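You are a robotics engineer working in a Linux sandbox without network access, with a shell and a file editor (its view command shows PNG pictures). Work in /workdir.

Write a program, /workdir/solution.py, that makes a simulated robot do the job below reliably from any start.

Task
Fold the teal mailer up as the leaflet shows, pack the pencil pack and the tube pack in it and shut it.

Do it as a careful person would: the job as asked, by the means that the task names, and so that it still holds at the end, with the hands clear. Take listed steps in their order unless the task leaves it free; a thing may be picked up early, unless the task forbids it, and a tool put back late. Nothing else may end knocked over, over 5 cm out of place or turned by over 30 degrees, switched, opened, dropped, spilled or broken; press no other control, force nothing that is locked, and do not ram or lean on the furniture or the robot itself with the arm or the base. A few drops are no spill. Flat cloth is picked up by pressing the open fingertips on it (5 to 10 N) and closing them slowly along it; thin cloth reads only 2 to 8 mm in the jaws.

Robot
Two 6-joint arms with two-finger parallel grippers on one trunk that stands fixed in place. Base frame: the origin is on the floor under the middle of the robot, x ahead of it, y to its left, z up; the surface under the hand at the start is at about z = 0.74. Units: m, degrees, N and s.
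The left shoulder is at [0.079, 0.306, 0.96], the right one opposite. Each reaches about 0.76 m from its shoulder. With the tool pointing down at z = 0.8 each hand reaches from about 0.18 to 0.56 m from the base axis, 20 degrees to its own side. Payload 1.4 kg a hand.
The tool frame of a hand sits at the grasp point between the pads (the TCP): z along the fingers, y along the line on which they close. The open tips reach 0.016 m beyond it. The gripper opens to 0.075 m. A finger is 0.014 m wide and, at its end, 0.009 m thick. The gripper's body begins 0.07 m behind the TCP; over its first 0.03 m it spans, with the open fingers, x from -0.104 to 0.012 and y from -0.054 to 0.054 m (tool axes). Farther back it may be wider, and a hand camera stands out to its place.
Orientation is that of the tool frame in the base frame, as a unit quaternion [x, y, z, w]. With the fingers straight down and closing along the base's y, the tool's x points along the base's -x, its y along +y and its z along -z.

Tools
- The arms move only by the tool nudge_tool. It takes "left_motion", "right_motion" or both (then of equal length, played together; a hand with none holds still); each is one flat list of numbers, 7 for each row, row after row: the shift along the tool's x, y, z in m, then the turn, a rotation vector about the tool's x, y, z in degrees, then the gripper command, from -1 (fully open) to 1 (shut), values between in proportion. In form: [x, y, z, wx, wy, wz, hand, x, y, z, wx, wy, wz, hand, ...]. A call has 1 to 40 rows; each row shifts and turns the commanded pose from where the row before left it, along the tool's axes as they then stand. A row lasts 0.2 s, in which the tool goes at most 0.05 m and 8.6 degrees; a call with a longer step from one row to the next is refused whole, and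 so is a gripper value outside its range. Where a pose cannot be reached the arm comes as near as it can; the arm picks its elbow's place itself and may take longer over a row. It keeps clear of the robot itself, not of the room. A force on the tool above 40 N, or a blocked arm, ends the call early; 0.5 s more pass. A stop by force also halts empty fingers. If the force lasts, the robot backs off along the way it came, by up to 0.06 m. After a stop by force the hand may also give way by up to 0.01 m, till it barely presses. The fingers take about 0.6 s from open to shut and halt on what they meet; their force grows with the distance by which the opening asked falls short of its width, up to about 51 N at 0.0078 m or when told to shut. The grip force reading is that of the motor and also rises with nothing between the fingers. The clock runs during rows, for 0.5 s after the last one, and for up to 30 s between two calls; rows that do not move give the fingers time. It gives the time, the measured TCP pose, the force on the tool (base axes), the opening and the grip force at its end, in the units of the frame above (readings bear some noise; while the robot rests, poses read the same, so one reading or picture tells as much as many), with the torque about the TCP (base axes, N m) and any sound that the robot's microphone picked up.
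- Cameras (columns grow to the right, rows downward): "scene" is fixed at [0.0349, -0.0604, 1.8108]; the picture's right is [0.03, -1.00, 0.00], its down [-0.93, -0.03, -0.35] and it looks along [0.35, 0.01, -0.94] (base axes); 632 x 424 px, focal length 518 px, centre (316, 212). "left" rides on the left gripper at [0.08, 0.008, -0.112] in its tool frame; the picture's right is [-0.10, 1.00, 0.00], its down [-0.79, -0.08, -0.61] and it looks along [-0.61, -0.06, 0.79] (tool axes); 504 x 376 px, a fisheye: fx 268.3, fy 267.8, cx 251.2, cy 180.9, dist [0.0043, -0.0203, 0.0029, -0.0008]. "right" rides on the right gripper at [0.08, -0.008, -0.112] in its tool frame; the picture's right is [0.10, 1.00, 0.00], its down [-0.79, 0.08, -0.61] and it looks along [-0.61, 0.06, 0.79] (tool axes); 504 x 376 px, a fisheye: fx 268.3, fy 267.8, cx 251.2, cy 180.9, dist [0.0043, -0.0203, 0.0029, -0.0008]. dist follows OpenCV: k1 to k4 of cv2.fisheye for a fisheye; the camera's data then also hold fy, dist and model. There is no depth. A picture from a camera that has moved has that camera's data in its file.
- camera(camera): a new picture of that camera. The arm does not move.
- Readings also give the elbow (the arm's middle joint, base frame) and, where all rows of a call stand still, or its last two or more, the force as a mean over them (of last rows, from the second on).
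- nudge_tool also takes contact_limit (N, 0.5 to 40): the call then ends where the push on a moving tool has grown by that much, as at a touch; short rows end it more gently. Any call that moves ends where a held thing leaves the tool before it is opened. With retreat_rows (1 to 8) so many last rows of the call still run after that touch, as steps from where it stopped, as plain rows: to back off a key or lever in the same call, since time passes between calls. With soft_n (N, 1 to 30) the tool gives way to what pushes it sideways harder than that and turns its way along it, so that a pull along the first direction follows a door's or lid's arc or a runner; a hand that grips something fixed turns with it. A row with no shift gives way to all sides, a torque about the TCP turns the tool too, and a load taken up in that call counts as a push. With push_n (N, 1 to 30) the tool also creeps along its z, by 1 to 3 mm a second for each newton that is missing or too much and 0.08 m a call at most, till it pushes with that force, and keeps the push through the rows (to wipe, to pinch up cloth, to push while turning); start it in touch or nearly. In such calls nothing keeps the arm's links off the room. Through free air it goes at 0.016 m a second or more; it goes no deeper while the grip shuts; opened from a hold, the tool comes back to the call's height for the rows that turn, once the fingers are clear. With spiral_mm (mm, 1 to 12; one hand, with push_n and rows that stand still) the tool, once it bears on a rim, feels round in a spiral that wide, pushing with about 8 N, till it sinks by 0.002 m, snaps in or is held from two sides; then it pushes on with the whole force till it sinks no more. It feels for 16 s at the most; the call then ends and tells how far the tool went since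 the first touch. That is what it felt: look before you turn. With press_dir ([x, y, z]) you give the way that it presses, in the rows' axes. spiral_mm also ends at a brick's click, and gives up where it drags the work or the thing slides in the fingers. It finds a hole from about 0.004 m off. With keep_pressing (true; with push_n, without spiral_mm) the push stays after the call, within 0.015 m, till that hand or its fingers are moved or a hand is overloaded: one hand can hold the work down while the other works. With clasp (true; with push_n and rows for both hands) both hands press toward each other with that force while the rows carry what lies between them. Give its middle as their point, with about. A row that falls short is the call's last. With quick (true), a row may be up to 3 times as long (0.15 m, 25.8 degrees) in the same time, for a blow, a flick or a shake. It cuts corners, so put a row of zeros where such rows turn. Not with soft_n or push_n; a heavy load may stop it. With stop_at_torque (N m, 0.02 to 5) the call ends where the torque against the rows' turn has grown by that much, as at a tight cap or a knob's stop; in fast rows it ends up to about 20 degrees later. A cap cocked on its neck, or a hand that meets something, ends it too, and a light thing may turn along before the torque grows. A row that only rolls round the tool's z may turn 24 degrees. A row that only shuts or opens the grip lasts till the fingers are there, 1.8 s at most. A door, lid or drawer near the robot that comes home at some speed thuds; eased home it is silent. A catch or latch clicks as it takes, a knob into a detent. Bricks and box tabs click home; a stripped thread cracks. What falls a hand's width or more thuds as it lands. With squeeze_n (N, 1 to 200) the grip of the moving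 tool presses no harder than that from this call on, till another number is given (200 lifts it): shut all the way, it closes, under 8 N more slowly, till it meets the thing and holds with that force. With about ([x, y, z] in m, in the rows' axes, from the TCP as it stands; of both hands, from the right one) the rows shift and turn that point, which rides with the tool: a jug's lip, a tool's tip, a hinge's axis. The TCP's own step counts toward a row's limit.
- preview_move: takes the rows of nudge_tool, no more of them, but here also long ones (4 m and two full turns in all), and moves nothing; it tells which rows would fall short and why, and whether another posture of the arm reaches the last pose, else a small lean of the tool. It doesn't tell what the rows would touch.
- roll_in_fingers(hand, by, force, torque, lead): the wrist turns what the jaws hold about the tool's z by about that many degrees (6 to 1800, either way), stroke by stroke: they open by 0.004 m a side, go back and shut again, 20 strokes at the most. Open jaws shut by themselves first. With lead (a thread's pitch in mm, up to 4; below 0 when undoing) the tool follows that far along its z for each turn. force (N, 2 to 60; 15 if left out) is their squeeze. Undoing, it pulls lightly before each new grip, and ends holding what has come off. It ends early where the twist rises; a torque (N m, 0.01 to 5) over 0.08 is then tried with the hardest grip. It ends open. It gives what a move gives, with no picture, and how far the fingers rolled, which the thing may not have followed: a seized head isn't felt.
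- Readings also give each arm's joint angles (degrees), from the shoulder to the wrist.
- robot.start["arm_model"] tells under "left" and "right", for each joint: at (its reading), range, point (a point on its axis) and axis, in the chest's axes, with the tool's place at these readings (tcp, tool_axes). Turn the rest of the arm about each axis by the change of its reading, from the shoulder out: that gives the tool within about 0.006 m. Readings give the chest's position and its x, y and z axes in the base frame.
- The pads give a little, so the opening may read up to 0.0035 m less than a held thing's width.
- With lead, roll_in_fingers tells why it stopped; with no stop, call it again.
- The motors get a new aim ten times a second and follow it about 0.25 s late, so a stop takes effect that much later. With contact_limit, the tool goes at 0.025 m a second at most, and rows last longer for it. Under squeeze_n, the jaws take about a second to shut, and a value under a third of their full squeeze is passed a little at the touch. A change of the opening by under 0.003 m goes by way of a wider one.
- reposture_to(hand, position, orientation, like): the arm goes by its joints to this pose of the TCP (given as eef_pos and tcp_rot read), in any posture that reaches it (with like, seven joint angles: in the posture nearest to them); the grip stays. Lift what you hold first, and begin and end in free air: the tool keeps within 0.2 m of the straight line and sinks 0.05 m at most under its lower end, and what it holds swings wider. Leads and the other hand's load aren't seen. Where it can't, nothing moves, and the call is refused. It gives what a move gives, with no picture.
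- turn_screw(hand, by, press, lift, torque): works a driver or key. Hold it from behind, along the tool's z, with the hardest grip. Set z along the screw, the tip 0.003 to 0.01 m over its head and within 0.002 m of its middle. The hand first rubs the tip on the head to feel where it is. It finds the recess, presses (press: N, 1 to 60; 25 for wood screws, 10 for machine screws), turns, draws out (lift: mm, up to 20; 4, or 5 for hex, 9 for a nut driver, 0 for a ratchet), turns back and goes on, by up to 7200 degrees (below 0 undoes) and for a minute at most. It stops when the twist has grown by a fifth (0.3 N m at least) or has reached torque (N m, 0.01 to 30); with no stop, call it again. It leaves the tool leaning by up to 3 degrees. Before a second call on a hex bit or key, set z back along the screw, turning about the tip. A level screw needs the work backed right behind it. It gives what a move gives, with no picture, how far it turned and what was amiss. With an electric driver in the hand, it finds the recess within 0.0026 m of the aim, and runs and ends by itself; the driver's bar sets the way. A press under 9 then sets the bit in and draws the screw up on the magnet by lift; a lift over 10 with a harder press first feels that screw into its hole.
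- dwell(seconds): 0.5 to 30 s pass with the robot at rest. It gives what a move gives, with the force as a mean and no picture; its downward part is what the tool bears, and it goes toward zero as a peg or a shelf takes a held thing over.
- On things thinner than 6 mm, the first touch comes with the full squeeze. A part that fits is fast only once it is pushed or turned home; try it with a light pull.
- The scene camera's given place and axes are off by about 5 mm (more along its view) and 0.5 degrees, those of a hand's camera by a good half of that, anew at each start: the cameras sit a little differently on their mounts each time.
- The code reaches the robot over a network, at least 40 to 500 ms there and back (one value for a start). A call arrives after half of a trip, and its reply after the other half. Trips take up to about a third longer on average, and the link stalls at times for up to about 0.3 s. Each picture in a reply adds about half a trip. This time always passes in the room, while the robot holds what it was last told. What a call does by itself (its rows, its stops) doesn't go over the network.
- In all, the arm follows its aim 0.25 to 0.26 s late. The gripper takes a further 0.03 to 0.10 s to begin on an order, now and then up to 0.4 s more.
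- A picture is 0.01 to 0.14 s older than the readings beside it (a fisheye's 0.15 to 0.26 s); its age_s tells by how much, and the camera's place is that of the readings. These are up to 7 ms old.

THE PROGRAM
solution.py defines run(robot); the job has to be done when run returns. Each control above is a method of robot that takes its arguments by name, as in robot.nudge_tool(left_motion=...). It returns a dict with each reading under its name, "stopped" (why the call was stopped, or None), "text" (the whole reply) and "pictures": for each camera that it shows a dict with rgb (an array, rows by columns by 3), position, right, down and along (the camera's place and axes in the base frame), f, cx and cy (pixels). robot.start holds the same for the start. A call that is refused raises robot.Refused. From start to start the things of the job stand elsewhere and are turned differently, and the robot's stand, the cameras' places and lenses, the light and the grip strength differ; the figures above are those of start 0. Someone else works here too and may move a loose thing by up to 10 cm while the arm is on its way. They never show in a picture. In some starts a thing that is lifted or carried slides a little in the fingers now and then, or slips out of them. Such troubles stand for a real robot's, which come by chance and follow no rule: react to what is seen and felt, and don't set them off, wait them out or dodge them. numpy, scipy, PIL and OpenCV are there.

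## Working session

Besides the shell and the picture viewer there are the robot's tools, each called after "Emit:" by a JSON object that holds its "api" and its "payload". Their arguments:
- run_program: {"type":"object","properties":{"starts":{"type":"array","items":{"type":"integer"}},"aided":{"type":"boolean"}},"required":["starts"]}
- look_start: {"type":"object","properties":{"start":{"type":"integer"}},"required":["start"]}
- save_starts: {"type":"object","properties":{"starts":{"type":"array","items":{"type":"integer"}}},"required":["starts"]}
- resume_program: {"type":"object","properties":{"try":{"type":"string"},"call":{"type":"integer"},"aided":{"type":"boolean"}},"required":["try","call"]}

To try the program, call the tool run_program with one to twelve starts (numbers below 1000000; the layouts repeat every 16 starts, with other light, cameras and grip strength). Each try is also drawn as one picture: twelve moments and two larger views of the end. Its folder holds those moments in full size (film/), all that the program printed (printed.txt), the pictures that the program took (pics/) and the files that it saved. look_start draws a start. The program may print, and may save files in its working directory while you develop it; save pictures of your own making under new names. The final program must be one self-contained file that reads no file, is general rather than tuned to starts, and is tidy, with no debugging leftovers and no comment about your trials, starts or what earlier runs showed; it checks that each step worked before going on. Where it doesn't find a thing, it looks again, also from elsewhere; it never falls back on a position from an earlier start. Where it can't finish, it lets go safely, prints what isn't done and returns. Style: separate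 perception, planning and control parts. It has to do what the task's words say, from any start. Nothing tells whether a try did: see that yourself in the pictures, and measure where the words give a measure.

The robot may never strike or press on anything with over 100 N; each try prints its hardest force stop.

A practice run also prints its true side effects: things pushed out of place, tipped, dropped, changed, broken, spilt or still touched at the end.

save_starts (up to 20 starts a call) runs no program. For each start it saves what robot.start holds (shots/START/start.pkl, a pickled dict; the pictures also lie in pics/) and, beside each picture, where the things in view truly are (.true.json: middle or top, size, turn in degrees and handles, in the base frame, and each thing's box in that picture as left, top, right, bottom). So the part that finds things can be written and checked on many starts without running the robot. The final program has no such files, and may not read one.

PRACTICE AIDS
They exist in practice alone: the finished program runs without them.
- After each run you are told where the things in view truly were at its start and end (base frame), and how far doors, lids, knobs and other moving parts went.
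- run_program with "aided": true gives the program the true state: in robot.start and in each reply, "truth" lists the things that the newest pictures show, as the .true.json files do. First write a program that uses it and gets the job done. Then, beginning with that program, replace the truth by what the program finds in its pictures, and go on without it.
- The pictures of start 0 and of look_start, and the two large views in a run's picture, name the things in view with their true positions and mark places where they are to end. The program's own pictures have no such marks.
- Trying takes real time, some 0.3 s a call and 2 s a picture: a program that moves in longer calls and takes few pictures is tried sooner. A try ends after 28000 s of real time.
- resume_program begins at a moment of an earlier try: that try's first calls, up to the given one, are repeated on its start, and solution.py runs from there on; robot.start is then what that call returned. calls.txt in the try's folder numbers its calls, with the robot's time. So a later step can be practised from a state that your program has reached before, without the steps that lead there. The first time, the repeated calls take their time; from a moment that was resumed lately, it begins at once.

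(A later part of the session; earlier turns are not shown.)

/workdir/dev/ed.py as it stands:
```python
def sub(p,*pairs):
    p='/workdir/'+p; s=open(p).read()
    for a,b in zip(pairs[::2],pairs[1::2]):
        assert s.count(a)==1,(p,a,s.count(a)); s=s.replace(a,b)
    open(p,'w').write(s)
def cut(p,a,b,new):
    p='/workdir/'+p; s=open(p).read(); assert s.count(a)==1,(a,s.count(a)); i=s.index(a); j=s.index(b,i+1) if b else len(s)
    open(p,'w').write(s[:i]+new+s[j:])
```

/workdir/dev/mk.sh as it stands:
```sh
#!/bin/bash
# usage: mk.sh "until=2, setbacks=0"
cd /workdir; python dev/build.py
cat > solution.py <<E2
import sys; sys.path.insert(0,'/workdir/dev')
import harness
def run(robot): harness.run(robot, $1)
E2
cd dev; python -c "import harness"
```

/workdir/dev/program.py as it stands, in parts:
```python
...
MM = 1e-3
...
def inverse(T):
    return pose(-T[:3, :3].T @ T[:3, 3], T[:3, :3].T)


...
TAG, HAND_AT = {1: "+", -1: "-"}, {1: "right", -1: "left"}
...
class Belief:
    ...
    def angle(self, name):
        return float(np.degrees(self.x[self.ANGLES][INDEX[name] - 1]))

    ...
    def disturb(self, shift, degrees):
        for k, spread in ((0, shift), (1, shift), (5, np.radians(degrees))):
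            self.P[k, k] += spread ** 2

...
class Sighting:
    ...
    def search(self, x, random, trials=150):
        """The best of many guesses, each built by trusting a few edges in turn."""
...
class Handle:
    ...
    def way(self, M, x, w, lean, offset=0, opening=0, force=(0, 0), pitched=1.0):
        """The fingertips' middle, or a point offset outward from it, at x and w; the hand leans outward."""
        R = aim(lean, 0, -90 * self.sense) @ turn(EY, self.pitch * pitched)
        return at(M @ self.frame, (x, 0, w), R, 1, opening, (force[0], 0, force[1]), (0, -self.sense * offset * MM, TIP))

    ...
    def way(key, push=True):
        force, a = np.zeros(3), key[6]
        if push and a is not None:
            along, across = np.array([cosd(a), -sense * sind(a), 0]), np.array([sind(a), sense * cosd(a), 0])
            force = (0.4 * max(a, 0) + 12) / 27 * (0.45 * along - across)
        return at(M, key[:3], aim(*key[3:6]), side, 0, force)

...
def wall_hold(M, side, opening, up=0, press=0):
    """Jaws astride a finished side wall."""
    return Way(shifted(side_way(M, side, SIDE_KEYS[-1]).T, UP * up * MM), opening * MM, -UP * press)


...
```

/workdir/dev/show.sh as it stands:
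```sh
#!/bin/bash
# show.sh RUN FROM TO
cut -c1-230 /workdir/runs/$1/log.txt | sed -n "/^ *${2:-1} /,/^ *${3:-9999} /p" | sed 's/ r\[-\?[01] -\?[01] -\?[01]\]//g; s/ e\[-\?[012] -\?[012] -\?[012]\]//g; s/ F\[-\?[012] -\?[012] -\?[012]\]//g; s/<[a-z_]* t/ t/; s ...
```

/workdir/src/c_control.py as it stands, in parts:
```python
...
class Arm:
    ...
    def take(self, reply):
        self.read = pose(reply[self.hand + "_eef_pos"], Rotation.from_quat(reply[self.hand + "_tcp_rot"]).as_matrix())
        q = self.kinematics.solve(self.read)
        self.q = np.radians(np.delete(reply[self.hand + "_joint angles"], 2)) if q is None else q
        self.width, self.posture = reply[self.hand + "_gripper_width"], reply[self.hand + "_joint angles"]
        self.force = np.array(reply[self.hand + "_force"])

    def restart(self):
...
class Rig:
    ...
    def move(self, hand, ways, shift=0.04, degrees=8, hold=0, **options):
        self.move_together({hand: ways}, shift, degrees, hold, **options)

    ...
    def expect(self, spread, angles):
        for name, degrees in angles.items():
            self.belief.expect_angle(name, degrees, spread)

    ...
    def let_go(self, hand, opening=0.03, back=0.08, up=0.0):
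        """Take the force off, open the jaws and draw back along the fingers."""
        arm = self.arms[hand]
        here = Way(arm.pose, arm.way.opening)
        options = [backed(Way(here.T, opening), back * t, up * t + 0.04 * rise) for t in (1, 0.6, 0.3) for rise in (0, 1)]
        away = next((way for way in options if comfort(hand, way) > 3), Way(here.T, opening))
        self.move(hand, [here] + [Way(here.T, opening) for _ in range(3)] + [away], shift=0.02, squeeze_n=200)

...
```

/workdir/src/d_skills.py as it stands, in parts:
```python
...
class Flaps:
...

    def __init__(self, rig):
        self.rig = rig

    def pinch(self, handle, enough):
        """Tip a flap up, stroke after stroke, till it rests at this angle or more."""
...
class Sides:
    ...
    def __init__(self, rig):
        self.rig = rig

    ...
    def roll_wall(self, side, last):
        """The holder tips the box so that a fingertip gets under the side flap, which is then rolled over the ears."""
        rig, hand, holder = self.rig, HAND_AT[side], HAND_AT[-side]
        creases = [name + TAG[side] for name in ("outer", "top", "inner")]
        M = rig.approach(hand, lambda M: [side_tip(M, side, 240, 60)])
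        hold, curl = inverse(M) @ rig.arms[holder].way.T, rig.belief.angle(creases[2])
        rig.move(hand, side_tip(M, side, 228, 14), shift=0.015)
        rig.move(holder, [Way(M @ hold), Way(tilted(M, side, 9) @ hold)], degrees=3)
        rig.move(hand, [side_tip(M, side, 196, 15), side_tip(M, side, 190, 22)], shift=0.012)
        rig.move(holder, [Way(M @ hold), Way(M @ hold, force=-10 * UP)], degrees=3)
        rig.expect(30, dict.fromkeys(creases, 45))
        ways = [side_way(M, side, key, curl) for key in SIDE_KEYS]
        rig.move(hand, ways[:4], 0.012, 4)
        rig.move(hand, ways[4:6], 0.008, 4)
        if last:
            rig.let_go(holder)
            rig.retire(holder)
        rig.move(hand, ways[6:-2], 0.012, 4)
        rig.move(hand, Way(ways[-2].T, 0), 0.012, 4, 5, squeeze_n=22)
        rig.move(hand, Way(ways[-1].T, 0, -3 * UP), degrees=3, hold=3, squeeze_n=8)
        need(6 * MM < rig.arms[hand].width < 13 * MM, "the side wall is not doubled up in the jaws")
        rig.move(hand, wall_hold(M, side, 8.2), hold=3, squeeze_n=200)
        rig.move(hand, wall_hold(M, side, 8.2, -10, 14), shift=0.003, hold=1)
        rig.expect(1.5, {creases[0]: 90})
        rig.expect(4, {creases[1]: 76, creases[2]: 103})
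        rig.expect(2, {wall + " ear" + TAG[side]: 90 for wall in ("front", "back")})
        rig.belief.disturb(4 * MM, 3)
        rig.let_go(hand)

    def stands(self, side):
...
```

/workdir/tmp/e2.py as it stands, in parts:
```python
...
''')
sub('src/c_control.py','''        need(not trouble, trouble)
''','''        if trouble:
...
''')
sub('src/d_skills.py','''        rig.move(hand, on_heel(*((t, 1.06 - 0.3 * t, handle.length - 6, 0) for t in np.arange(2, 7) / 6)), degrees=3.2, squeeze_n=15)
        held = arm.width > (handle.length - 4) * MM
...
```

```bash
cd /workdir; dev/show.sh 082_start37 200 268 | cut -c1-210
```

```text
200 turn_ears:12 t512/1271 [367 4 -88] fe+=17 |L[-83 -8 9] e[-5 -3 -3] F[1 2 6] w8.8 g36 |R[119 -52 20] F[0 -3 1] w0.0 g41 
201 turn_ears:12 t514/1274 [366 5 -89] fe+=172 |L[-83 -8 9] e[-5 -3 -3] F[0 1 6] w8.8 g36 |R[56 -41 21] e[-2 -9 2] r[-2 0 1] w0.0 g41 
202 turn_ears:12 t517/1276 [366 5 -89] fe+=88 |L[-83 -8 9] e[-5 -3 -3] F[-0 2 6] w8.8 g36 |R[126 -10 77] w0.0 g42 
   203 LOOK right turn_ears:13<side_wall good n154 s0.82 a0.97 dM[-1 7 1] in- 94/110 top- 86/70  4.2s
204 approach:7 t524/1301 [366 4 -89]  |L[-83 -9 9] e[-5 -3 -3] F[-1 1 7] w8.8 g36 |R[240 -11 59] w0.0 g42 
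   205 LOOK right approach:8<roll_wall good n135 s0.85 a0.96 dM[-3 7 1] in- 94/110 top- 86/70  3.4s
206 roll_wall:6 t529/1322 [366 4 -89]  |L[-82 -9 9] e[-5 -3 -3] F[-0 1 6] w8.8 g36 |R[227 -13 14] e[-1 -3 0] w0.0 g42 
207 roll_wall:7 t531/1324 [363 4 -90]tilt9  |L[-83 -9 12] e[-4 -3 -2] w8.8 g36 
208 roll_wall:8 t532/1325 [364 7 -90]tilt8 in+=2 out+=3 |R[196 -10 23] e[6 0 1] F[3 2 -1] w0.0 g42 
209 roll_wall:9 t534/1327 [364 1 -90]tilt1 in+=7 out+=16 top+=8 |L[-80 -10 9] e[-3 -3 -3] F[-1 -2 9] w8.8 g36 
210 roll_wall:12 t537/1331 [365 2 -90] be+=90 front=87 fe+=90 in+=12 out+=90 top+=31 |L[-80 -9 9] e[-3 -3 -3] F[-2 -1 11] w8.8 g36 |R[92 -9 67] e[-2 1 3] F[3 -1 2] w36.3 
211 roll_wall:13 t538/1332 [365 2 -90] in+=9 top+=91 |L[-80 -9 9] e[-3 -3 -3] F[-1 -2 10] w8.8 g36 |R[79 -10 47] e[5 -0 -1] F[1 1 3] w45.5 
212 let_go:6 t541/1335 [365 2 -90] in-=108 |L[-79 -25 87] w29.9 
213 retire:5 t545/1338 [365 2 -90]  |L[-386 -61 233] w74.8 
214 roll_wall:17 t548/1341 [364 -6 -88] in+=56 top+=98 |R[89 -13 27] e[8 -3 2] r[-1 -2 -0] w33.5 g2 
215 roll_wall:18 t550/1343 [365 -1 -89] be-=87 fe+=92 fe-=88 in+=107 in-=65 top+=69 |R[90 -11 26] e[3 -1 6] w16.4 g5 
216 roll_wall:19 t552/1345 [367 8 -89]tilt1 fe+=89 in+=100 top+=81 |R[83 -9 22] e[-2 1 3] w9.2 g10 {'heard': 'click'}
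217 roll_wall:21 t554/1347 [367 7 -89]  |R[83 -8 22] e[-2 2 4] w9.2 g10 
218 roll_wall:22 t556/1349 [366 7 -89] in+=92 top+=88 |R[84 -10 8] F[1 0 13] w9.6 g12 
219 let_go:6 t558/1351 [366 7 -89]  |R[85 -28 87] w30.5 
220 stands:4 t563/1353 [366 7 -89]  |R[80 -0 117] w0.0 g40 
   221 CHOOSE right stands:5<side_wall [58, -84] n121 s0.85 a0.98 dM[-2 6 1]
222 press_ridge:3 t569/1377 [366 7 -89]  |R[80 -1 67] w0.0 g40 
223 press_ridge:5 t570/1378 [366 7 -89]  |R[81 -3 60] e[0 -3 -2] F[1 0 7] w0.0 g41 
224 press_ridge:5 t572/1379 [366 7 -89]  |R[82 -4 59] e[1 -4 -3] F[1 -1 15] w0.0 g40 
225 press_ridge:5 t572/1380 [366 7 -89]  |R[82 -5 59] e[1 -5 -3] F[2 0 22] w0.0 g40 
226 press_ridge:8 t575/1381 [367 7 -89]  |R[80 -0 115] w0.0 g41 
227 stands:4 t576/1382 [367 7 -89]  |R[80 -0 116] w0.0 g41 
   228 CHOOSE right stands:5<side_wall [57, -83] n122 s0.85 a0.98 dM[-1 5 1]
STEP 5 put the pencil pack in call 228 t576 wall 1397 [367 7 -89] back=86 be+=89 be-=87* front=86 fe+=89 fe-=88 in+=91 in-=64 lid=-42 out+=90 out-=90* top+=88 top-=70* tuck=14 pen[412 353 748 -179 0] tub[605 -4
229 retire:5 t586/1402 [367 7 -89] out-=50 top-=52 |R[394 -85 239] w75.0 
230 take:8 t588/1403 [367 7 -89]  |L[-351 53 79] w74.8 
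   231 PACK pencil pack left spot:5<take q0.95 [412 360 742 -0] err[0 7 -1] 0.8s
232 take:18 t591/1410 [367 7 -89]  |L[-352 48 16] w69.4 
233 take:20 t593/1411 [367 7 -89]  |L[-350 43 -2] e[0 -7 -2] F[1 -1 4] w69.4 
234 take:22 t597/1413 [367 7 -89]  pen[412 355 749 180 0] tub[605 -475 748 69 0] |L[-351 49 7] w38.5 g28 
235 lift:4 t598/1414 [367 7 -89]  pen[413 356 777 180 0] tub[605 -475 748 69 0] |L[-351 49 36] w38.5 g28 
236 stow:10 t604/1419 [367 0 -88]  pen[1 -1 80 -0 1]in tub[605 -475 748 69 0] |L[4 4 83] w38.5 g27 
   237 LOOK left stow:12<put_in good n43 s0.78 a0.98 loc[-1 0 -3] dM[-7 7 -0] in- 94/64 out- 90/52  2.4s
238 put:4 t608/1431 [367 0 -88]  pen[1 -0 22 -0 2]in tub[605 -475 748 69 0] |L[3 2 21] w38.5 g27 
239 put:5 t610/1432 [367 0 -88]  pen[-2 -3 11 -0 0]in tub[605 -475 748 69 0] |L[-1 -2 10] e[-4 -6 -0] F[-2 -2 6] w38.5 g27 
240 put:8 t612/1434 [367 0 -88]  |L[-1 -2 94] w74.5 
   241 PACK pencil pack left spot:5<stow q0.95 [373 1 742 92] err[9 -1 -0] 0.6s
STEP 6 put the tube pack in call 241 t612 wall 1436 [367 0 -88] back=86 be+=89 be-=87 front=86 fe+=89 fe-=88 in+=91 in-=64 lid=-42 out+=90 out-=52* top+=88 top-=52 tuck=14* pen[-2 -3 11 -0 0]in tub[605 -475 748
242 retire:5 t619/1442 [367 0 -88]  |L[-388 -62 234] e[-2 1 3] w74.5 
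243 take:8 t622/1444 [367 0 -88]  |R[486 215 91] w75.0 
   244 PACK tube pack right spot:5<take q0.95 [616 -478 742 70] err[11 -3 1] 0.7s
245 take:18 t625/1449 [367 0 -88]  |R[491 226 25] F[-2 -3 1] w70.7 
246 take:20 t627/1450 [367 0 -88]  |R[490 222 11] e[-0 -6 2] F[0 -0 5] w70.7 
247 take:22 t632/1452 [367 0 -88]  pen[-2 -3 11 -0 0]in tub[607 -472 749 59 0] |R[492 227 20] w37.2 g26 
248 lift:4 t633/1453 [367 0 -88]  pen[-2 -3 11 -0 0]in tub[604 -471 766 59 1] |R[490 224 37] e[-1 -4 -7] w37.2 g26 
249 set_aside:5 t636/1455 [367 0 -88]  pen[-2 -3 11 -0 0]in tub[417 -310 776 3 10] |R[317 35 43] w37.2 g26 
250 put:4 t637/1456 [367 0 -88]  pen[-2 -3 11 -0 0]in tub[415 -309 754 3 10] |R[316 33 21] e[-2 -5 -3] w37.2 g26 
251 put:5 t639/1457 [367 0 -88]  pen[-2 -3 11 -0 0]in tub[420 -310 750 1 6] |R[317 38 16] e[-2 0 3] F[1 -2 8] w36.8 g25 
252 put:8 t642/1458 [367 0 -88]  pen[-2 -3 11 -0 0]in tub[420 -309 748 1 0] |R[316 38 102] w75.1 
253 take:8 t644/1460 [367 0 -88]  |R[315 35 84] e[-1 -3 1] w75.1 
   254 PACK tube pack right spot:5<take q0.99 [426 -308 742 2] err[6 1 1] 0.7s
255 take:18 t648/1465 [367 0 -88]  |R[317 43 19] w69.9 
256 take:20 t650/1466 [367 0 -88]  |R[316 40 -1] e[-1 -3 -5] F[-1 -0 4] w69.9 
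257 take:22 t654/1468 [367 0 -88]  pen[-2 -3 11 -0 0]in tub[420 -310 749 2 0] |R[316 35 3] e[-1 -9 -3] r[-2 0 1] w37.2 g26 
258 lift:4 t655/1469 [367 0 -88]  pen[-2 -3 11 -0 0]in tub[427 -310 782 2 1] |R[316 41 36] w37.2 g26 
259 stow:10 t660/1473 [367 0 -88]  pen[-2 -3 11 -0 0]in tub[-8 -1 88 -1 2]in |R[7 -1 82] e[-1 -5 0] F[4 -3 -0] w37.2 g26 
   260 LOOK right stow:12<put_in good n37 s0.80 a0.96 dM[-4 6 0] in- 94/64 out- 90/52  1.7s
261 put:4 t664/1482 [367 0 -88]  pen[-2 -3 11 -0 0]in tub[-4 -3 45 -0 2]in |R[7 2 38] w37.2 g26 
262 put:5 t665/1483 [367 0 -88]  pen[-2 -3 11 -0 0]in tub[-3 -4 29 -0 1]in |R[8 1 23] e[0 -3 -3] F[0 -1 4] w37.2 g27 
263 put:8 t669/1485 [367 0 -88]  pen[-2 -3 11 -0 0]in tub[-3 -4 28 -0 0]in |R[7 -1 107] w74.9 
   264 PACK tube pack right spot:5<stow q1.00 [370 6 760 97] err[7 3 5] 0.6s
STEP 7 shut the lid call 264 t669 wall 1486 [367 0 -88] back=86 be+=89 be-=87 front=86 fe+=89 fe-=88 in+=91 in-=64 lid=-42 out+=90 out-=52* top+=88 top-=52* tuck=14* pen[-2 -3 11 -0 0]in tub[-3 -4 28 -0 0]in
265 retire:5 t674/1489 [367 0 -88]  |R[393 -88 240] e[3 -1 3] w74.9 
266 approach:7 t678/1492 [367 0 -88]  |L[-40 -54 84] w34.3 
   267 LOOK left approach:8<hold_front BAD n80 s0.50 a0.95 dM[-4 6 -0] in- 94/64 top- 86/52 ['outer-', 'inner-'] 10.8s
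SETBACK approach:8 the left hand's camera does not find the mailer
268 let_go:6 t692/1534 [367 0 -88]  |L[-64 -53 170] w58.6 
```

```bash
cd /workdir; dev/show.sh 082_start37 150 199 | cut -c1-210; echo; for d in runs/081_start* runs/082_start*; do echo -n "${d#runs/}: "; grep -h "roll_wall:\(19\|21\|22\)\|press_ridge:5\|STEP [45]" $d/log.txt | awk '/STEP/{match($0,/back=[0-9]*/);b=substr($0,RSTART,RLENGTH); match($0,/top\+=[0-9]*/); p=substr($0,RSTART,RLENGTH); match($0,/top-=[0-9]*/); m=substr($0,RSTART,RLENGTH); printf "<%s %s %s>   ",b,p,m; next} {split($2,a,"<"); sub("roll_wall:","",a[1]); sub("press_ridge:5","P",a[1]); printf "%s%s ",a[1],(/click/?"!":"")}'; echo; done
```

```text
150 roll_wall:6 t394/1012 [368 -5 -91]  |L[-228 -13 13] e[0 -3 -1] w0.1 g44 |R[62 -54 9] F[-0 0 7] w2.6 g58 
151 roll_wall:7 t396/1014 [368 -6 -91]tilt8 back=89 out+=3 top+=5 |R[61 -54 19] e[0 2 6] F[-1 1 3] w2.6 g58 
152 roll_wall:8 t398/1016 [369 -7 -91]tilt8 out-=2 |L[-196 -8 21] e[-6 2 -1] F[-3 3 -1] w0.1 g45 
153 roll_wall:9 t399/1018 [368 -5 -91] in-=6 out+=1 out-=12 top+=1 top-=7 |R[61 -55 8] F[3 0 9] w2.6 g58 
154 roll_wall:12 t402/1022 [368 -5 -91] be-=90 fe-=90 in-=11 out-=90 top-=19 |L[-95 -11 66] F[-4 -1 5] w36.1 |R[61 -55 8] F[2 -1 10] w2.6 g58 
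155 roll_wall:13 t404/1024 [368 -5 -91] in-=8 top-=98 |L[-75 -12 46] w46.0 g1 |R[61 -55 8] F[2 0 11] w2.6 g58 
156 roll_wall:17 t407/1029 [368 -5 -91] in-=62 |L[-79 -10 25] w33.5 g1 |R[60 -55 8] F[1 -0 10] w2.6 g58 
157 roll_wall:18 t409/1031 [368 -4 -91] in-=100 top-=72 |L[-80 -8 25] e[7 2 5] r[0 -2 0] F[0 0 4] w19.2 g10 |R[60 -55 8] F[3 -1 11] w2.6 g58 
158 roll_wall:19 t411/1033 [368 -4 -91] in-=111 top-=69 |L[-81 -8 22] e[3 2 4] F[2 1 4] w8.2 g50 |R[60 -55 8] F[1 -1 11] w2.6 g58 
159 roll_wall:21 t412/1035 [368 -4 -91] in-=110 top-=71 |L[-81 -8 22] e[3 2 4] F[3 2 1] w8.4 g37 |R[60 -55 8] F[1 -1 12] w2.6 g58 
160 roll_wall:22 t414/1037 [368 -4 -91]  |L[-82 -9 20] e[3 1 11] F[1 0 23] w8.4 g36 |R[60 -55 8] F[1 1 10] w2.6 g58 
161 let_go:6 t417/1040 [368 -4 -91]  |L[-83 -26 98] w29.4 |R[60 -55 8] F[2 0 11] w2.6 g58 
162 stands:4 t421/1045 [368 -4 -91]  |L[-81 -2 115] w0.0 g45 |R[60 -55 8] F[2 -0 10] w2.6 g58 
   163 CHOOSE left stands:5<side_wall [56, -73] n110 s0.87 a0.99 dM[-4 11 1]
164 press_ridge:3 t428/1072 [368 -4 -91] in-=108 |L[-83 -1 64] w0.0 g44 |R[58 -57 8] F[0 -1 11] w2.6 g58 
165 press_ridge:5 t429/1074 [368 -4 -91]  |L[-84 -3 61] e[-3 -3 -1] F[0 -1 13] w0.0 g44 |R[58 -57 8] F[-0 1 7] w2.6 g58 
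166 press_ridge:5 t430/1075 [368 -4 -91]  |L[-84 -4 60] e[-3 -4 -2] F[0 0 17] w0.0 g45 |R[58 -57 8] F[1 0 10] w2.6 g59 
167 press_ridge:5 t431/1076 [368 -4 -91]  |L[-85 -6 59] e[-4 -6 -3] F[1 -1 21] w0.0 g44 |R[58 -57 8] F[1 0 11] w2.6 g58 
168 press_ridge:8 t433/1079 [368 -4 -91]  |L[-82 1 116] w0.0 g45 |R[58 -57 8] F[2 -0 11] w2.6 g58 
169 stands:4 t434/1080 [368 -4 -91]  |L[-82 1 116] w0.0 g45 |R[58 -57 8] F[2 0 11] w2.6 g59 
   170 CHOOSE left stands:5<side_wall [55, -78] n116 s0.92 a0.99 dM[-4 11 1]
171 press_ridge:3 t442/1118 [368 -4 -91]  |L[-82 -2 65] w0.0 g44 |R[58 -57 8] F[1 -0 12] w2.6 g58 
172 press_ridge:5 t443/1119 [368 -4 -91] in-=106 |L[-83 -5 60] e[-2 -5 -2] F[0 -1 9] w0.0 g44 |R[58 -57 8] F[1 -0 10] w2.6 g58 
173 press_ridge:5 t444/1120 [368 -4 -91]  |L[-84 -5 59] e[-3 -5 -3] F[1 0 14] w0.0 g44 |R[58 -57 8] F[1 1 11] w2.6 g58 
174 press_ridge:5 t445/1121 [368 -4 -91]  |L[-85 -7 58] e[-4 -7 -4] r[-2 1 -0] F[1 -0 20] w0.0 g45 |R[58 -57 8] F[1 0 9] w2.6 g58 
175 press_ridge:8 t447/1124 [368 -4 -91]  |L[-80 1 116] w0.0 g44 |R[58 -57 8] F[1 -1 11] w2.6 g58 
176 stands:4 t448/1126 [368 -4 -91]  |L[-80 2 116] w0.0 g44 |R[58 -57 8] F[1 0 10] w2.6 g58 
   177 CHOOSE left stands:5<side_wall [53, -73] n116 s0.91 a0.98 dM[-5 12 1]
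178 press_ridge:3 t455/1158 [368 -4 -91]  |L[-81 -2 64] w0.0 g45 |R[58 -58 8] F[2 1 12] w2.6 g59 
179 press_ridge:5 t456/1159 [368 -3 -91]  |L[-81 -4 61] e[-0 -4 -1] F[-1 1 7] w0.0 g44 |R[58 -58 8] F[0 -1 9] w2.6 g58 
180 press_ridge:5 t457/1161 [368 -3 -91] in-=104 |L[-81 -5 60] e[-0 -5 -2] F[-0 -0 16] w0.0 g45 |R[58 -58 8] F[0 1 7] w2.6 g58 
181 press_ridge:5 t458/1162 [368 -3 -91]  |L[-83 -5 59] e[-2 -5 -3] F[1 -0 21] w0.0 g44 |R[58 -57 8] F[-0 -0 9] w2.6 g58 
182 press_ridge:8 t460/1164 [368 -3 -91]  |L[-81 0 115] w0.0 g45 |R[58 -58 8] F[1 -1 11] w2.6 g58 
183 let_go:6 t463/1166 [368 -3 -91]  |R[93 -60 81] w29.6 
STEP 4 fold the second side wall call 183 t463 wall 1166 [368 -3 -91] back=88* be+=-41* be-=89 front=91 fe-=89 in-=104 lid=-42 out-=90 top-=71 tuck=13* pen[412 353 748 -179 0] tub[605 -475 748 69 0]
184 retire:5 t466/1168 [368 -3 -91]  |R[392 -81 233] w75.0 
185 approach:7 t469/1170 [368 -3 -91]  |L[-84 -11 83] w30.1 
   186 LOOK left approach:8<hold_wall good n133 s0.83 a0.94 dM[-6 11 -0] in- 94/104 top- 86/71 ['back'] 6.9s
187 hold_wall:3 t478/1192 [368 -3 -91]  |L[-85 -12 11] e[-1 -3 -1] w30.1 
188 hold_wall:4 t480/1194 [367 1 -91] in-=110 |L[-86 -13 11] e[-1 -3 -2] w8.8 g36 
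189 pin:4 t481/1195 [366 2 -90]  |L[-85 -18 10] e[-3 -2 -2] F[1 2 8] w8.8 g37 
190 approach:7 t486/1201 [365 2 -90]  |L[-88 -12 10] e[-3 -2 -2] F[1 3 6] w8.8 g36 |R[159 103 62] w0.0 g42 
   191 LOOK right approach:8<turn_ears good n113 s0.88 a0.94 dM[-2 9 -0] in- 94/110 top- 86/70  3.1s
192 turn_ears:12 t491/1220 [365 2 -90]  |L[-83 -12 10] e[-3 -3 -2] F[0 2 8] w8.8 g36 |R[103 100 21] e[-0 -2 -3] w0.0 g42 
193 turn_ears:12 t493/1222 [365 2 -90] be+=23 |L[-83 -12 10] e[-3 -3 -2] F[0 3 7] w8.8 g36 |R[115 48 23] F[-1 3 -2] w0.0 g42 
194 turn_ears:12 t496/1226 [369 5 -88] back=86 be+=170 |L[-85 -12 10] e[-5 -3 -3] F[-1 2 9] w8.9 g37 |R[52 44 23] e[-2 9 9] r[2 1 -1] F[3 -2 -1] w0.0 g42 
195 turn_ears:12 t499/1229 [368 5 -88] be+=87 |L[-85 -12 10] e[-5 -3 -3] F[0 2 8] w8.9 g36 |R[125 11 76] w0.0 g42 
   196 LOOK right turn_ears:13<side_wall good n161 s0.93 a0.96 dM[-1 7 1] be+ 91/87 in- 94/110 top- 86/70  4.1s
197 approach:7 t506/1251 [368 5 -88]  |L[-84 -9 9] e[-5 -3 -3] F[-0 2 7] w8.9 g36 |R[125 -87 70] w0.0 g42 
   198 LOOK right approach:8<turn_ears good n150 s0.87 a0.95 dM[-1 6 1] in- 94/110 top- 86/70  3.4s
199 turn_ears:12 t510/1269 [367 4 -88] front=89 |L[-83 -8 9] e[-5 -3 -3] F[1 2 7] w8.8 g36 |R[117 -78 21] w0.0 g42 

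081_start0: 19! 21 22 P P P <back=86  top-=89>   19! 21 22 P P P <back=86 top+=87 top-=89>   
081_start10: 19! 21 22 P P P <back=86 top+=90 >   19 21 22! P P P <back=86 top+=90 top-=88>   
081_start13: 19 21 22! P P P <back=87  top-=87>   19! 21 22 P P P <back=87 top+=90 top-=88>   
081_start14: 19! 21 22 P P P <back=87  top-=81>   19! 21 22 P P P <back=87 top+=82 top-=82>   
081_start2: 19! 21 22 P P P <back=88 top+=87 >   19! 21 22 P P P <back=88 top+=87 top-=89>   
081_start3: 19 21 22! P P P <back=88  top-=87>   19! 21 22 P P P <back=88 top+=94 top-=87>   
081_start4: 19! 21 22 P P P <back=87 top+=80 >   19! 21 22 P P P <back=87 top+=81 top-=89>   
081_start5: 19! 21 22 P P P <back=88  top-=87>   19! 21 22 P P P <back=88 top+=94 top-=88>   
081_start6: 19 21 22 P! <back=88  top-=81>   19! 21 22 P P P <back=88 top+=90 top-=81>   
081_start8: 
082_start32: 19! 21 22 P P P <back=88  top-=83>   19! 21 22 P P P <back=85 top+=93 top-=84>   
082_start33: 19! 21 22 P P P <back=88  top-=90>   19! 21 22 P P P <back=87 top+=93 top-=90>   
082_start34: 19 21 22 P! <back=87 top+=81 >   19 21 22! P P P <back=87 top+=81 top-=81>   
082_start36: 19 21 22 P! <back=86 top+=80 >   19! 21 22 P P P <back=86 top+=81 top-=83>   
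082_start37: 19 21 22 P P P P P P P P P <back=88  top-=71>   19! 21 22 P P P <back=86 top+=88 top-=70>   
082_start39: 19! 21 22 P P P <back=87  top-=92>   19 21 22 P! <back=87 top+=81 top-=92>   
082_start40: 19 21 22 P! <back=88  top-=81>   19! 21 22 P P P <back=86 top+=85 top-=81>   
082_start41: 19! 21 22 P P P <back=86  top-=83>   19 21 22! P P P <back=86 top+=87 top-=84>   
082_start43: 19! 21 22 P P P <back=88  top-=87>   19! 21 22 P P P <back=87 top+=94 top-=87>   
082_start44: 19! 21 22 P P P <back=88  top-=82>   19! 21 22 P P P <back=88 top+=82 top-=83>   
082_start45: 19! 21 22 P P P <back=87  top-=93>   19! 21 22 P P P <back=87 top+=94 top-=93>   
082_start47: 19! 21 22 P P P <back=86  top-=81>   19! 21 22 P P P <back=86 top+=94 top-=82>   
```

```bash
cd /workdir; python - <<'E'
import re,glob
for f in sorted(glob.glob('runs/08[12]_start*/log.txt')):
    row=''
    for l in open(f):
        m=re.match(r'\d+ roll_wall:(17|18|19|21|22)<',l)
        if not m: continue
        head,*arms=l.split('|')
        a=[x for x in arms if abs(int(re.match(r'[LR]\[(-?\d+)',x)[1]))>70][0]
        s='+' if a[0]=='R' else '-'
        g=lambda k:(re.search(k+re.escape(s)+r'=(-?\d+)',head) or [0,''])[1]
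        if m[1]=='17': row+='\n'+f[5:-8]+' '+s
        row+=' |%s/%s %s%s'%(g('top'),g('in'),re.search(r'w[\d.]+ g\d+',a)[0],'!' if 'click' in l else '')
        if m[1]=='18': row+=' '+re.search(r'e\[.*?\]',a)[0]
    print(row,end='')
E
```

```text
081_start0 - |98/60 w32.8 g0 |69/109 w14.9 g5 e[2 3 7] |81/99 w9.3 g9! |/ w9.3 g9 |90/91 w9.4 g10
081_start0 + |99/56 w33.1 g1 |69/108 w15.1 g5 e[-1 4 6] |80/100 w9.5 g6! |/ w9.5 g6 |88/93 w9.6 g6
081_start10 + |99/57 w33.2 g0 |70/110 w13.2 g8 e[-0 1 7] |82/98 w9.3 g8! |/ w9.3 g8 |91/90 w9.3 g13
081_start10 - |98/56 w31.0 g1 |70/110 w12.1 g19 e[1 3 6] |79/102 w9.5 g5 |/ w9.2 g10 |89/92 w9.2 g10!
081_start13 - |/60 w33.6 g0 |74/96 w19.7 g7 e[8 4 6] |69/111 w9.0 g9 |/ w8.9 g10 |85/95 w9.5 g13!
081_start13 + |98/62 w30.8 g2 |71/109 w12.9 g12 e[2 2 6] |82/98 w9.2 g8! |/ w9.2 g9 |90/90 w8.9 g33
081_start14 - |99/58 w32.7 g1 |70/104 w17.8 g7 e[1 1 8] |81/99 w8.8 g26! |/ w8.8 g26 |/ w8.8 g26
081_start14 + |99/59 w31.0 g2 |70/103 w18.6 g7 e[4 -0 7] |82/99 w8.8 g32! |/ w8.8 g31 |/ w8.8 g30
081_start2 + |98/62 w33.7 g1 |70/110 w12.0 g16 e[-4 2 6] |81/99 w9.3 g5! |/ w9.2 g11 |88/93 w9.8 g12
081_start2 - |98/56 w33.3 g1 |70/103 w16.7 g7 e[3 6 6] |82/99 w9.3 g9! |/ w9.3 g9 |89/91 w9.4 g10
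081_start3 - |/60 w33.0 g0 |70/110 w12.5 g8 e[6 1 7] |78/102 w9.3 g11 |/ w9.3 g10 |88/93 w9.6 g14!
081_start3 + |99/54 w35.8 g1 |70/110 w13.1 g16 e[-1 4 6] |81/100 w9.5 g7! |/ w9.5 g10 |95/86 w9.6 g10
081_start4 + |99/59 w32.7 g1 |72/108 w11.9 g19 e[-1 5 6] |79/101 w8.7 g29! |/ w8.7 g29 |/ w8.7 g30
081_start4 - |99/54 w32.6 g1 |69/110 w12.7 g5 e[7 5 8] |82/99 w9.3 g8! |/ w9.3 g8 |90/91 w9.6 g10
081_start5 - |/62 w32.9 g0 |69/105 w16.8 g5 e[8 4 4] |81/99 w9.2 g7! |/ w9.2 g6 |88/92 w9.7 g10
081_start5 + |99/55 w32.9 g1 |71/102 w18.1 g6 e[1 -2 6] |81/100 w9.2 g10! |/ w9.2 g10 |95/86 w9.6 g12
081_start6 - |99/59 w33.1 g1 |71/102 w17.7 g12 e[6 2 4] |78/ w9.2 g7 |/ w8.7 g32 |/ w8.7 g32
081_start6 + |99/56 w33.3 g0 |69/111 w11.8 g19 e[-5 4 7] |80/100 w9.5 g6! |/ w9.0 g14 |91/89 w9.5 g15
082_start32 - |99/60 w32.5 g0 |70/110 w12.2 g18 e[2 1 7] |81/99 w9.1 g8! |/ w9.1 g9 |84/97 w8.9 g13
082_start32 + |95/57 w33.6 g2 |73/107 w12.4 g17 e[-2 5 8] |80/100 w9.3 g5! |/ w9.3 g14 |94/87 w9.4 g15
082_start33 - |99/54 w32.6 g0 |70/104 w17.8 g6 e[-1 3 5] |80/101 w9.3 g11! |/ w9.4 g6 |91/90 w9.5 g6
082_start33 + |99/56 w30.9 g2 |70/110 w11.9 g19 e[-1 4 6] |82/98 w9.4 g6! |/ w9.4 g6 |94/86 w9.5 g7
082_start34 + |99/60 w32.8 g0 |70/110 w11.7 g19 e[-3 3 9] |75/106 w8.8 g29 |/ w8.8 g29 |/ w8.8 g30
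082_start34 - |99/56 w32.1 g1 |70/110 w13.0 g3 e[3 4 7] |77/103 w8.7 g25 |/ w8.7 g25 |80/100 w8.8 g26!
082_start36 + |98/62 w33.3 g1 |70/110 w11.9 g19 e[-3 2 5] |77/103 w8.7 g26 |/ w8.7 g26 |/ w8.7 g26
082_start36 - |98/58 w33.3 g1 |69/110 w13.7 g6 e[5 3 6] |83/98 w8.7 g48! |/ w8.8 g39 |/ w8.7 g40
082_start37 - |/62 w33.5 g1 |72/100 w19.2 g10 e[7 2 5] |69/111 w8.2 g50 |71/110 w8.4 g37 |/ w8.4 g36
082_start37 + |98/56 w33.5 g2 |69/107 w16.4 g5 e[3 -1 6] |81/100 w9.2 g10! |/ w9.2 g10 |88/92 w9.6 g12
082_start39 - |99/55 w33.1 g0 |74/96 w20.2 g8 e[1 4 8] |81/100 w9.0 g10! |/ w9.0 g9 |93/87 w10.0 g12
082_start39 + |99/56 w32.4 g2 |77/91 w22.5 g9 e[4 2 5] |/104 w8.5 g35 |/ w8.5 g34 |/ w8.5 g34
082_start40 - |99/60 w33.5 g0 |68/110 w13.2 g6 e[6 3 6] |76/104 w8.6 g40 |/ w8.6 g40 |/ w8.6 g40
082_start40 + |99/56 w32.5 g1 |70/110 w12.8 g4 e[-3 3 6] |81/99 w8.7 g36! |/ w8.7 g37 |/ w8.7 g37
082_start41 - |98/57 w33.3 g1 |72/98 w18.9 g8 e[5 3 7] |81/ w9.0 g21! |/ w9.0 g21 |83/ w9.1 g20
082_start41 + |99/58 w31.1 g2 |72/99 w19.7 g7 e[1 3 5] |74/106 w9.1 g7 |/ w9.1 g7 |88/92 w9.2 g14!
082_start43 - |98/62 w33.1 g1 |70/110 w12.4 g10 e[5 2 6] |80/100 w9.2 g10! |/ w9.2 g10 |87/93 w9.3 g11
082_start43 + |/57 w33.1 g1 |71/102 w17.4 g8 e[-5 5 6] |80/100 w9.3 g8! |/ w9.3 g8 |95/86 w9.4 g8
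082_start44 - |/63 w33.0 g0 |71/109 w12.7 g14 e[2 2 6] |82/98 w8.7 g40! |/ w8.7 g40 |/ w8.8 g41
082_start44 + |99/58 w31.0 g2 |69/105 w17.2 g6 e[1 -1 5] |81/99 w8.8 g30! |/ w8.8 g30 |/ w8.8 g31
082_start45 - |/62 w33.4 g1 |69/105 w16.9 g6 e[2 2 6] |81/99 w9.2 g12! |/ w9.2 g12 |94/87 w9.4 g14
082_start45 + |99/56 w32.7 g2 |71/102 w18.3 g9 e[3 3 6] |81/100 w9.3 g10! |/ w9.3 g10 |95/86 w9.5 g11
082_start47 - |99/60 w32.8 g1 |70/104 w16.9 g6 e[4 1 6] |80/101 w8.5 g33! |/ w8.5 g33 |/ w8.5 g32
082_start47 + |98/58 w31.4 g2 |72/108 w13.0 g13 e[1 3 8] |80/101 w9.2 g11! |/ w9.2 g11 |95/86 w9.5 g13
```

```bash
cd /workdir; grep -h "hold_wall:4" runs/08[12]_start*/log.txt | grep -o "w[0-9.]* g[0-9]*" | tr '\n' ','; echo; sed -n 1,12p runs/082_start37/calls.txt | cut -c1-200; grep -n "^15[6-9]\|^160" runs/082_start37/calls.txt | cut -c1-400; ls runs/082_start37/*.pkl | tr '\n' ' ' | sed 's/runs.082_start37.//g'
```

```text
w9.1 g30,w8.9 g30,w9.2 g35,w8.8 g34,w8.8 g32,w9.3 g32,w8.8 g34,w9.1 g35,w8.8 g30,w9.0 g30,w8.9 g31,w8.7 g34,w9.1 g33,w8.8 g36,w8.8 g36,w8.7 g34,w9.0 g34,w9.0 g32,w8.8 g35,w8.9 g36,w8.7 g36,
1 4.4 s nudge_tool
2 4.4 s camera
3 4.5 s camera
4 4.6 s camera
5 36.6 s nudge_tool
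6 39.5 s nudge_tool
7 39.5 s camera
8 43.0 s nudge_tool
9 45.0 s nudge_tool
10 48.8 s nudge_tool
11 49.7 s nudge_tool
12 53.4 s nudge_tool
156:156 407.2 s nudge_tool
157:157 409.0 s nudge_tool
158:158 410.8 s nudge_tool
159:159 412.2 s nudge_tool
160:160 413.7 s nudge_tool
s004_take.pkl s016_hop.pkl s016_pinch.pkl s018_tip_up.pkl s028_tip_up.pkl s038_tip_up.pkl s048_clamp.pkl s056_clamp.pkl s056_crease_front.pkl s067_crease_back.pkl s067_pinch.pkl s069_tip_up.pkl s079_tip_up.pkl s094_clamp.pkl s114_clamp.pkl s114_hop.pkl s122_hold_front.pkl s126_pin.pkl s127_turn_ears.pkl s141_stand_back_wall.pkl s147_roll_wall.pkl s163_press_ridge.pkl s170_press_ridge.pkl s177_press_ridge.pkl s184_hold_wall.pkl s188_pin.pkl s189_turn_ears.pkl s203_roll_wall.pkl s221_press_ridge.pkl s228_take.pkl s241_take.pkl s252_take.pkl s265_hold_front.pkl s273_hold_front.pkl s277_pin.pkl s278_stand.pkl s285_turn_wing.pkl s293_turn_wing.pkl s301_lower.pkl s311_press_down.pkl s326_hold_front.pkl s346_hold_front.pkl s357_hold_front.pkl s368_hold_front.pkl s379_hold_front.pkl step0.pkl step1.pkl step2.pkl step3.pkl step4.pkl step5.pkl step6.pkl step7.pkl 
```

```bash
cd /workdir; python - <<'E'
import sys; sys.path.insert(0,'dev')
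from ed import *
sub('src/c_control.py','''        self.force = np.array(reply[self.hand + "_force"])
''','''        self.force, self.grip = np.array(reply[self.hand + "_force"]), reply[self.hand + "_gripper_force"]
''')
sub('src/d_skills.py','''        rig.move(hand, wall_hold(M, side, 8.2), hold=3, squeeze_n=200)
        rig.move(hand, wall_hold(M, side, 8.2, -10, 14), shift=0.003, hold=1)
        rig.expect(1.5, {creases[0]: 90})
        rig.expect(4, {creases[1]: 76, creases[2]: 103})
        rig.expect(2, {wall + " ear" + TAG[side]: 90 for wall in ("front", "back")})
        rig.belief.disturb(4 * MM, 3)
        rig.let_go(hand)
''','''        self.seat(M, side)
        rig.expect(1.5, {creases[0]: 90})
        rig.expect(4, {creases[1]: 76, creases[2]: 103})
        rig.expect(2, {wall + " ear" + TAG[side]: 90 for wall in ("front", "back")})
        rig.belief.disturb(4 * MM, 3)
        rig.let_go(hand)

    def seat(self, M, side):
        """With the jaws lightly shut on a doubled-up side wall, stroke its inner half down till the tab clicks into the floor."""
        rig, hand, arm = self.rig, HAND_AT[side], self.rig.arms[HAND_AT[side]]
        for attempt in range(5):
            if attempt or arm.grip > 16:
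                rig.move(hand, [wall_hold(M, side, 8.2, 3), wall_hold(M, side, 14, 3)], shift=0.004, hold=1, squeeze_n=200)
                rig.move(hand, wall_hold(M, side, 0, 3), hold=5, squeeze_n=7)
            rig.move(hand, wall_hold(M, side, 8.2), hold=3, squeeze_n=200)
            rig.move(hand, wall_hold(M, side, 8.2, -10, 14), shift=0.003, hold=1)
            if self.home(side) and (arm.grip < 22 or attempt > 1):
                return

    def home(self, side):
        """Whether a side wall's tab has clicked since that wall was last rolled."""
        return self.rig.clicks > self.clicks.get(side, np.inf)
''','''    def __init__(self, rig):
        self.rig = rig

    def hold_front(''','''    def __init__(self, rig):
        self.rig, self.clicks = rig, {}

    def hold_front(''','''        hold, curl = inverse(M) @ rig.arms[holder].way.T, rig.belief.angle(creases[2])
''','''        hold, curl, self.clicks[side] = inverse(M) @ rig.arms[holder].way.T, rig.belief.angle(creases[2]), rig.clicks
''')
E
cat > dev/x1.py <<'E'
from harness import *
def main(j):
    rig,s=j.rig,j.sides; s.clicks={-1:rig.clicks}; M=rig.M
    rig.move('left',wall_hold(M,-1,30,65),squeeze_n=200); rig.move('left',wall_hold(M,-1,30,3),shift=.015)
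    rig.arms['left'].grip=50
    rig.move('left',wall_hold(M,-1,14,3))
    rig.move('left',wall_hold(M,-1,0,3),hold=5,squeeze_n=7)
    s.seat(M,-1); rig.let_go('left')
E
dev/mk.sh "resume='082_start37/s170_press_ridge.pkl',main=__import__('x1').main"
```

```text
2504 lines
```

Emit:
{"api": "resume_program", "payload": {"try": "082_start37", "call": 170, "aided": true}}

```text
start 37: the program ran to its end; ended at 435 s after 23 calls; force stops 4, the hardest at 49 N; side effects: none; picture: runs/083_start37/film.png
truly, at the start (base frame, m): teal mailer middle [0.521, -0.236, 0.742], turned 157.0 degrees; pencil pack middle [0.375, 0.171, 0.748], turned 87.0 degrees; teal mailer inside top [0.519, -0.239, 0.743], turned 157.0 degrees; tube pack middle [0.605, -0.475, 0.748], turned 69.0 degrees; teal mailer right inner wall middle [0.354, -0.164, 0.742], turned to 0.0 degrees (shut 90.0, open 0.0); teal mailer right wall top middle [0.383, -0.177, 0.742], turned to 0.0 degrees (shut 90.0, open 0.0); teal mailer right front ear middle [0.453, -0.121, 0.742], turned to -0.0 degrees (shut 90.0, open 0.0); teal mailer right outer wall middle [0.413, -0.19, 0.742], turned to -0.0 degrees (shut 90.0, open 0.0); teal mailer tuck flap middle [0.428, -0.451, 0.742], turned to 0.0 degrees (shut 90.0, open 0.0); teal mailer right back ear middle [0.391, -0.266, 0.742], turned to -0.0 degrees (shut 90.0, open 0.0); teal mailer right lid wing middle [0.368, -0.344, 0.742], turned to -0.0 degrees (shut 90.0, open 0.0); teal mailer front wall middle [0.552, -0.162, 0.742], turned to 0.0 degrees (shut 90.0, open 0.0); teal mailer lid middle [0.458, -0.382, 0.742], turned to -0.1 degrees (shut 90.0, open 0.0); teal mailer back wall middle [0.489, -0.31, 0.742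], turned to -0.0 degrees (shut 90.0, open 0.0); teal mailer left lid wing middle [0.548, -0.421, 0.742], turned to -0.0 degrees (shut 90.0, open 0.0)
truly, at the end (base frame, m): teal mailer middle [0.493, -0.284, 0.742], turned 167.0 degrees; pencil pack middle [0.412, 0.353, 0.748], turned 180.0 degrees; teal mailer inside top [0.492, -0.288, 0.743], turned 167.0 degrees; tube pack middle [0.605, -0.475, 0.748], turned 69.0 degrees; teal mailer front wall middle [0.512, -0.206, 0.742], turned to 0.1 degrees (shut 90.0, open 0.0); teal mailer right front ear middle [0.407, -0.182, 0.742], turned to 0.9 degrees (shut 90.0, open 0.0); teal mailer left front ear middle [0.616, -0.232, 0.742], turned to 0.2 degrees (shut 90.0, open 0.0); teal mailer right outer wall middle [0.379, -0.257, 0.742], turned to 0.1 degrees (shut 90.0, open 0.0); teal mailer right inner wall middle [0.317, -0.242, 0.742], turned to -0.0 degrees (shut 90.0, open 0.0); teal mailer left outer wall middle [0.607, -0.311, 0.742], turned to 0.0 degrees (shut 90.0, open 0.0); teal mailer left wall top middle [0.639, -0.319, 0.742], turned to 0.0 degrees (shut 90.0, open 0.0); teal mailer right back ear middle [0.37, -0.336, 0.742], turned to 0.1 degrees (shut 90.0, open 0.0); teal mailer back wall middle [0.474, -0.363, 0.742], turned to 0.0 degrees (shut 90.0, open 0.0); teal mailer left inner wall middle [0.669, -0.326, 0.742], turned to 0.0 degrees (shut 90.0, open 0.0); teal mailer left back ear middle [0.579, -0.386, 0.742], turned to 0.0 degrees (shut 90.0, open 0.0); teal mailer leaflet middle [0.833, -0.222, 0.873], turned -97.0 degrees
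truly, parts that move: teal mailer right inner wall turns from 90 (shut) to 0 (open) degrees: 0 at the start, 0 to 0 on the way, -0 at the end; teal mailer right wall top turns from 90 (shut) to 0 (open) degrees: 0 at the start, -0.1 to 0 on the way, -0 at the end; teal mailer right front ear turns from 90 (shut) to 0 (open) degrees: -0 at the start, -0 to 0.9 on the way, 0.9 at the end; teal mailer right outer wall turns from 90 (shut) to 0 (open) degrees: -0 at the start, -0 to 0.3 on the way, 0.1 at the end; teal mailer tuck flap turns from 90 (shut) to 0 (open) degrees: 0 at the start, 0 to 0 on the way, 0 at the end; teal mailer right back ear turns from 90 (shut) to 0 (open) degrees: -0 at the start, -0 to 0.1 on the way, 0.1 at the end; teal mailer right lid wing turns from 90 (shut) to 0 (open) degrees: -0 at the start, -0 to -0 on the way, 0 at the end; teal mailer front wall turns from 90 (shut) to 0 (open) degrees: 0 at the start, 0 to 1.2 on the way, 0.1 at the end
^^^^^^^^^^^^^^^^^^^^^^^^^^^^^^^^^^^^^^^^^
  File "/workdir/dev/program.py", line 1632, in move
    self.move_together({hand: ways}, shift, degrees, hold, **options)
    ~~~~~~~~~~~~~~~~~~^^^^^^^^^^^^^^^^^^^^^^^^^^^^^^^^^^^^^^^^^^^^^^^
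  File "/workdir/dev/program.py", line 1649, in move_together
    self._take(reply)
    ~~~~~~~~~~^^^^^^^
  File "/workdir/dev/harness.py", line 76, in hooked
    def hooked(*a,**k): return fn(orig,*a,**k)
                               ~~^^^^^^^^^^^^^
  File "/workdir/dev/harness.py", line 83, in _
    try: return orig(rig,reply)
                ~~~~^^^^^^^^^^^
  File "/workdir/dev/program.py", line 1661, in _take
    raise (Slip if "left the tool" in trouble else Setback)(trouble)
program.Setback: stopped in row 5 (left hand): the force on the tool passed its limit at 40 N (the readings are from after the stop); the commanded pose is now the measured one

END  n 193 t435 wall38 [493 -284 167] lid=-42* tuck=13* pen[412 353 748 180 0] tub[605 -475 748 69 0]
```

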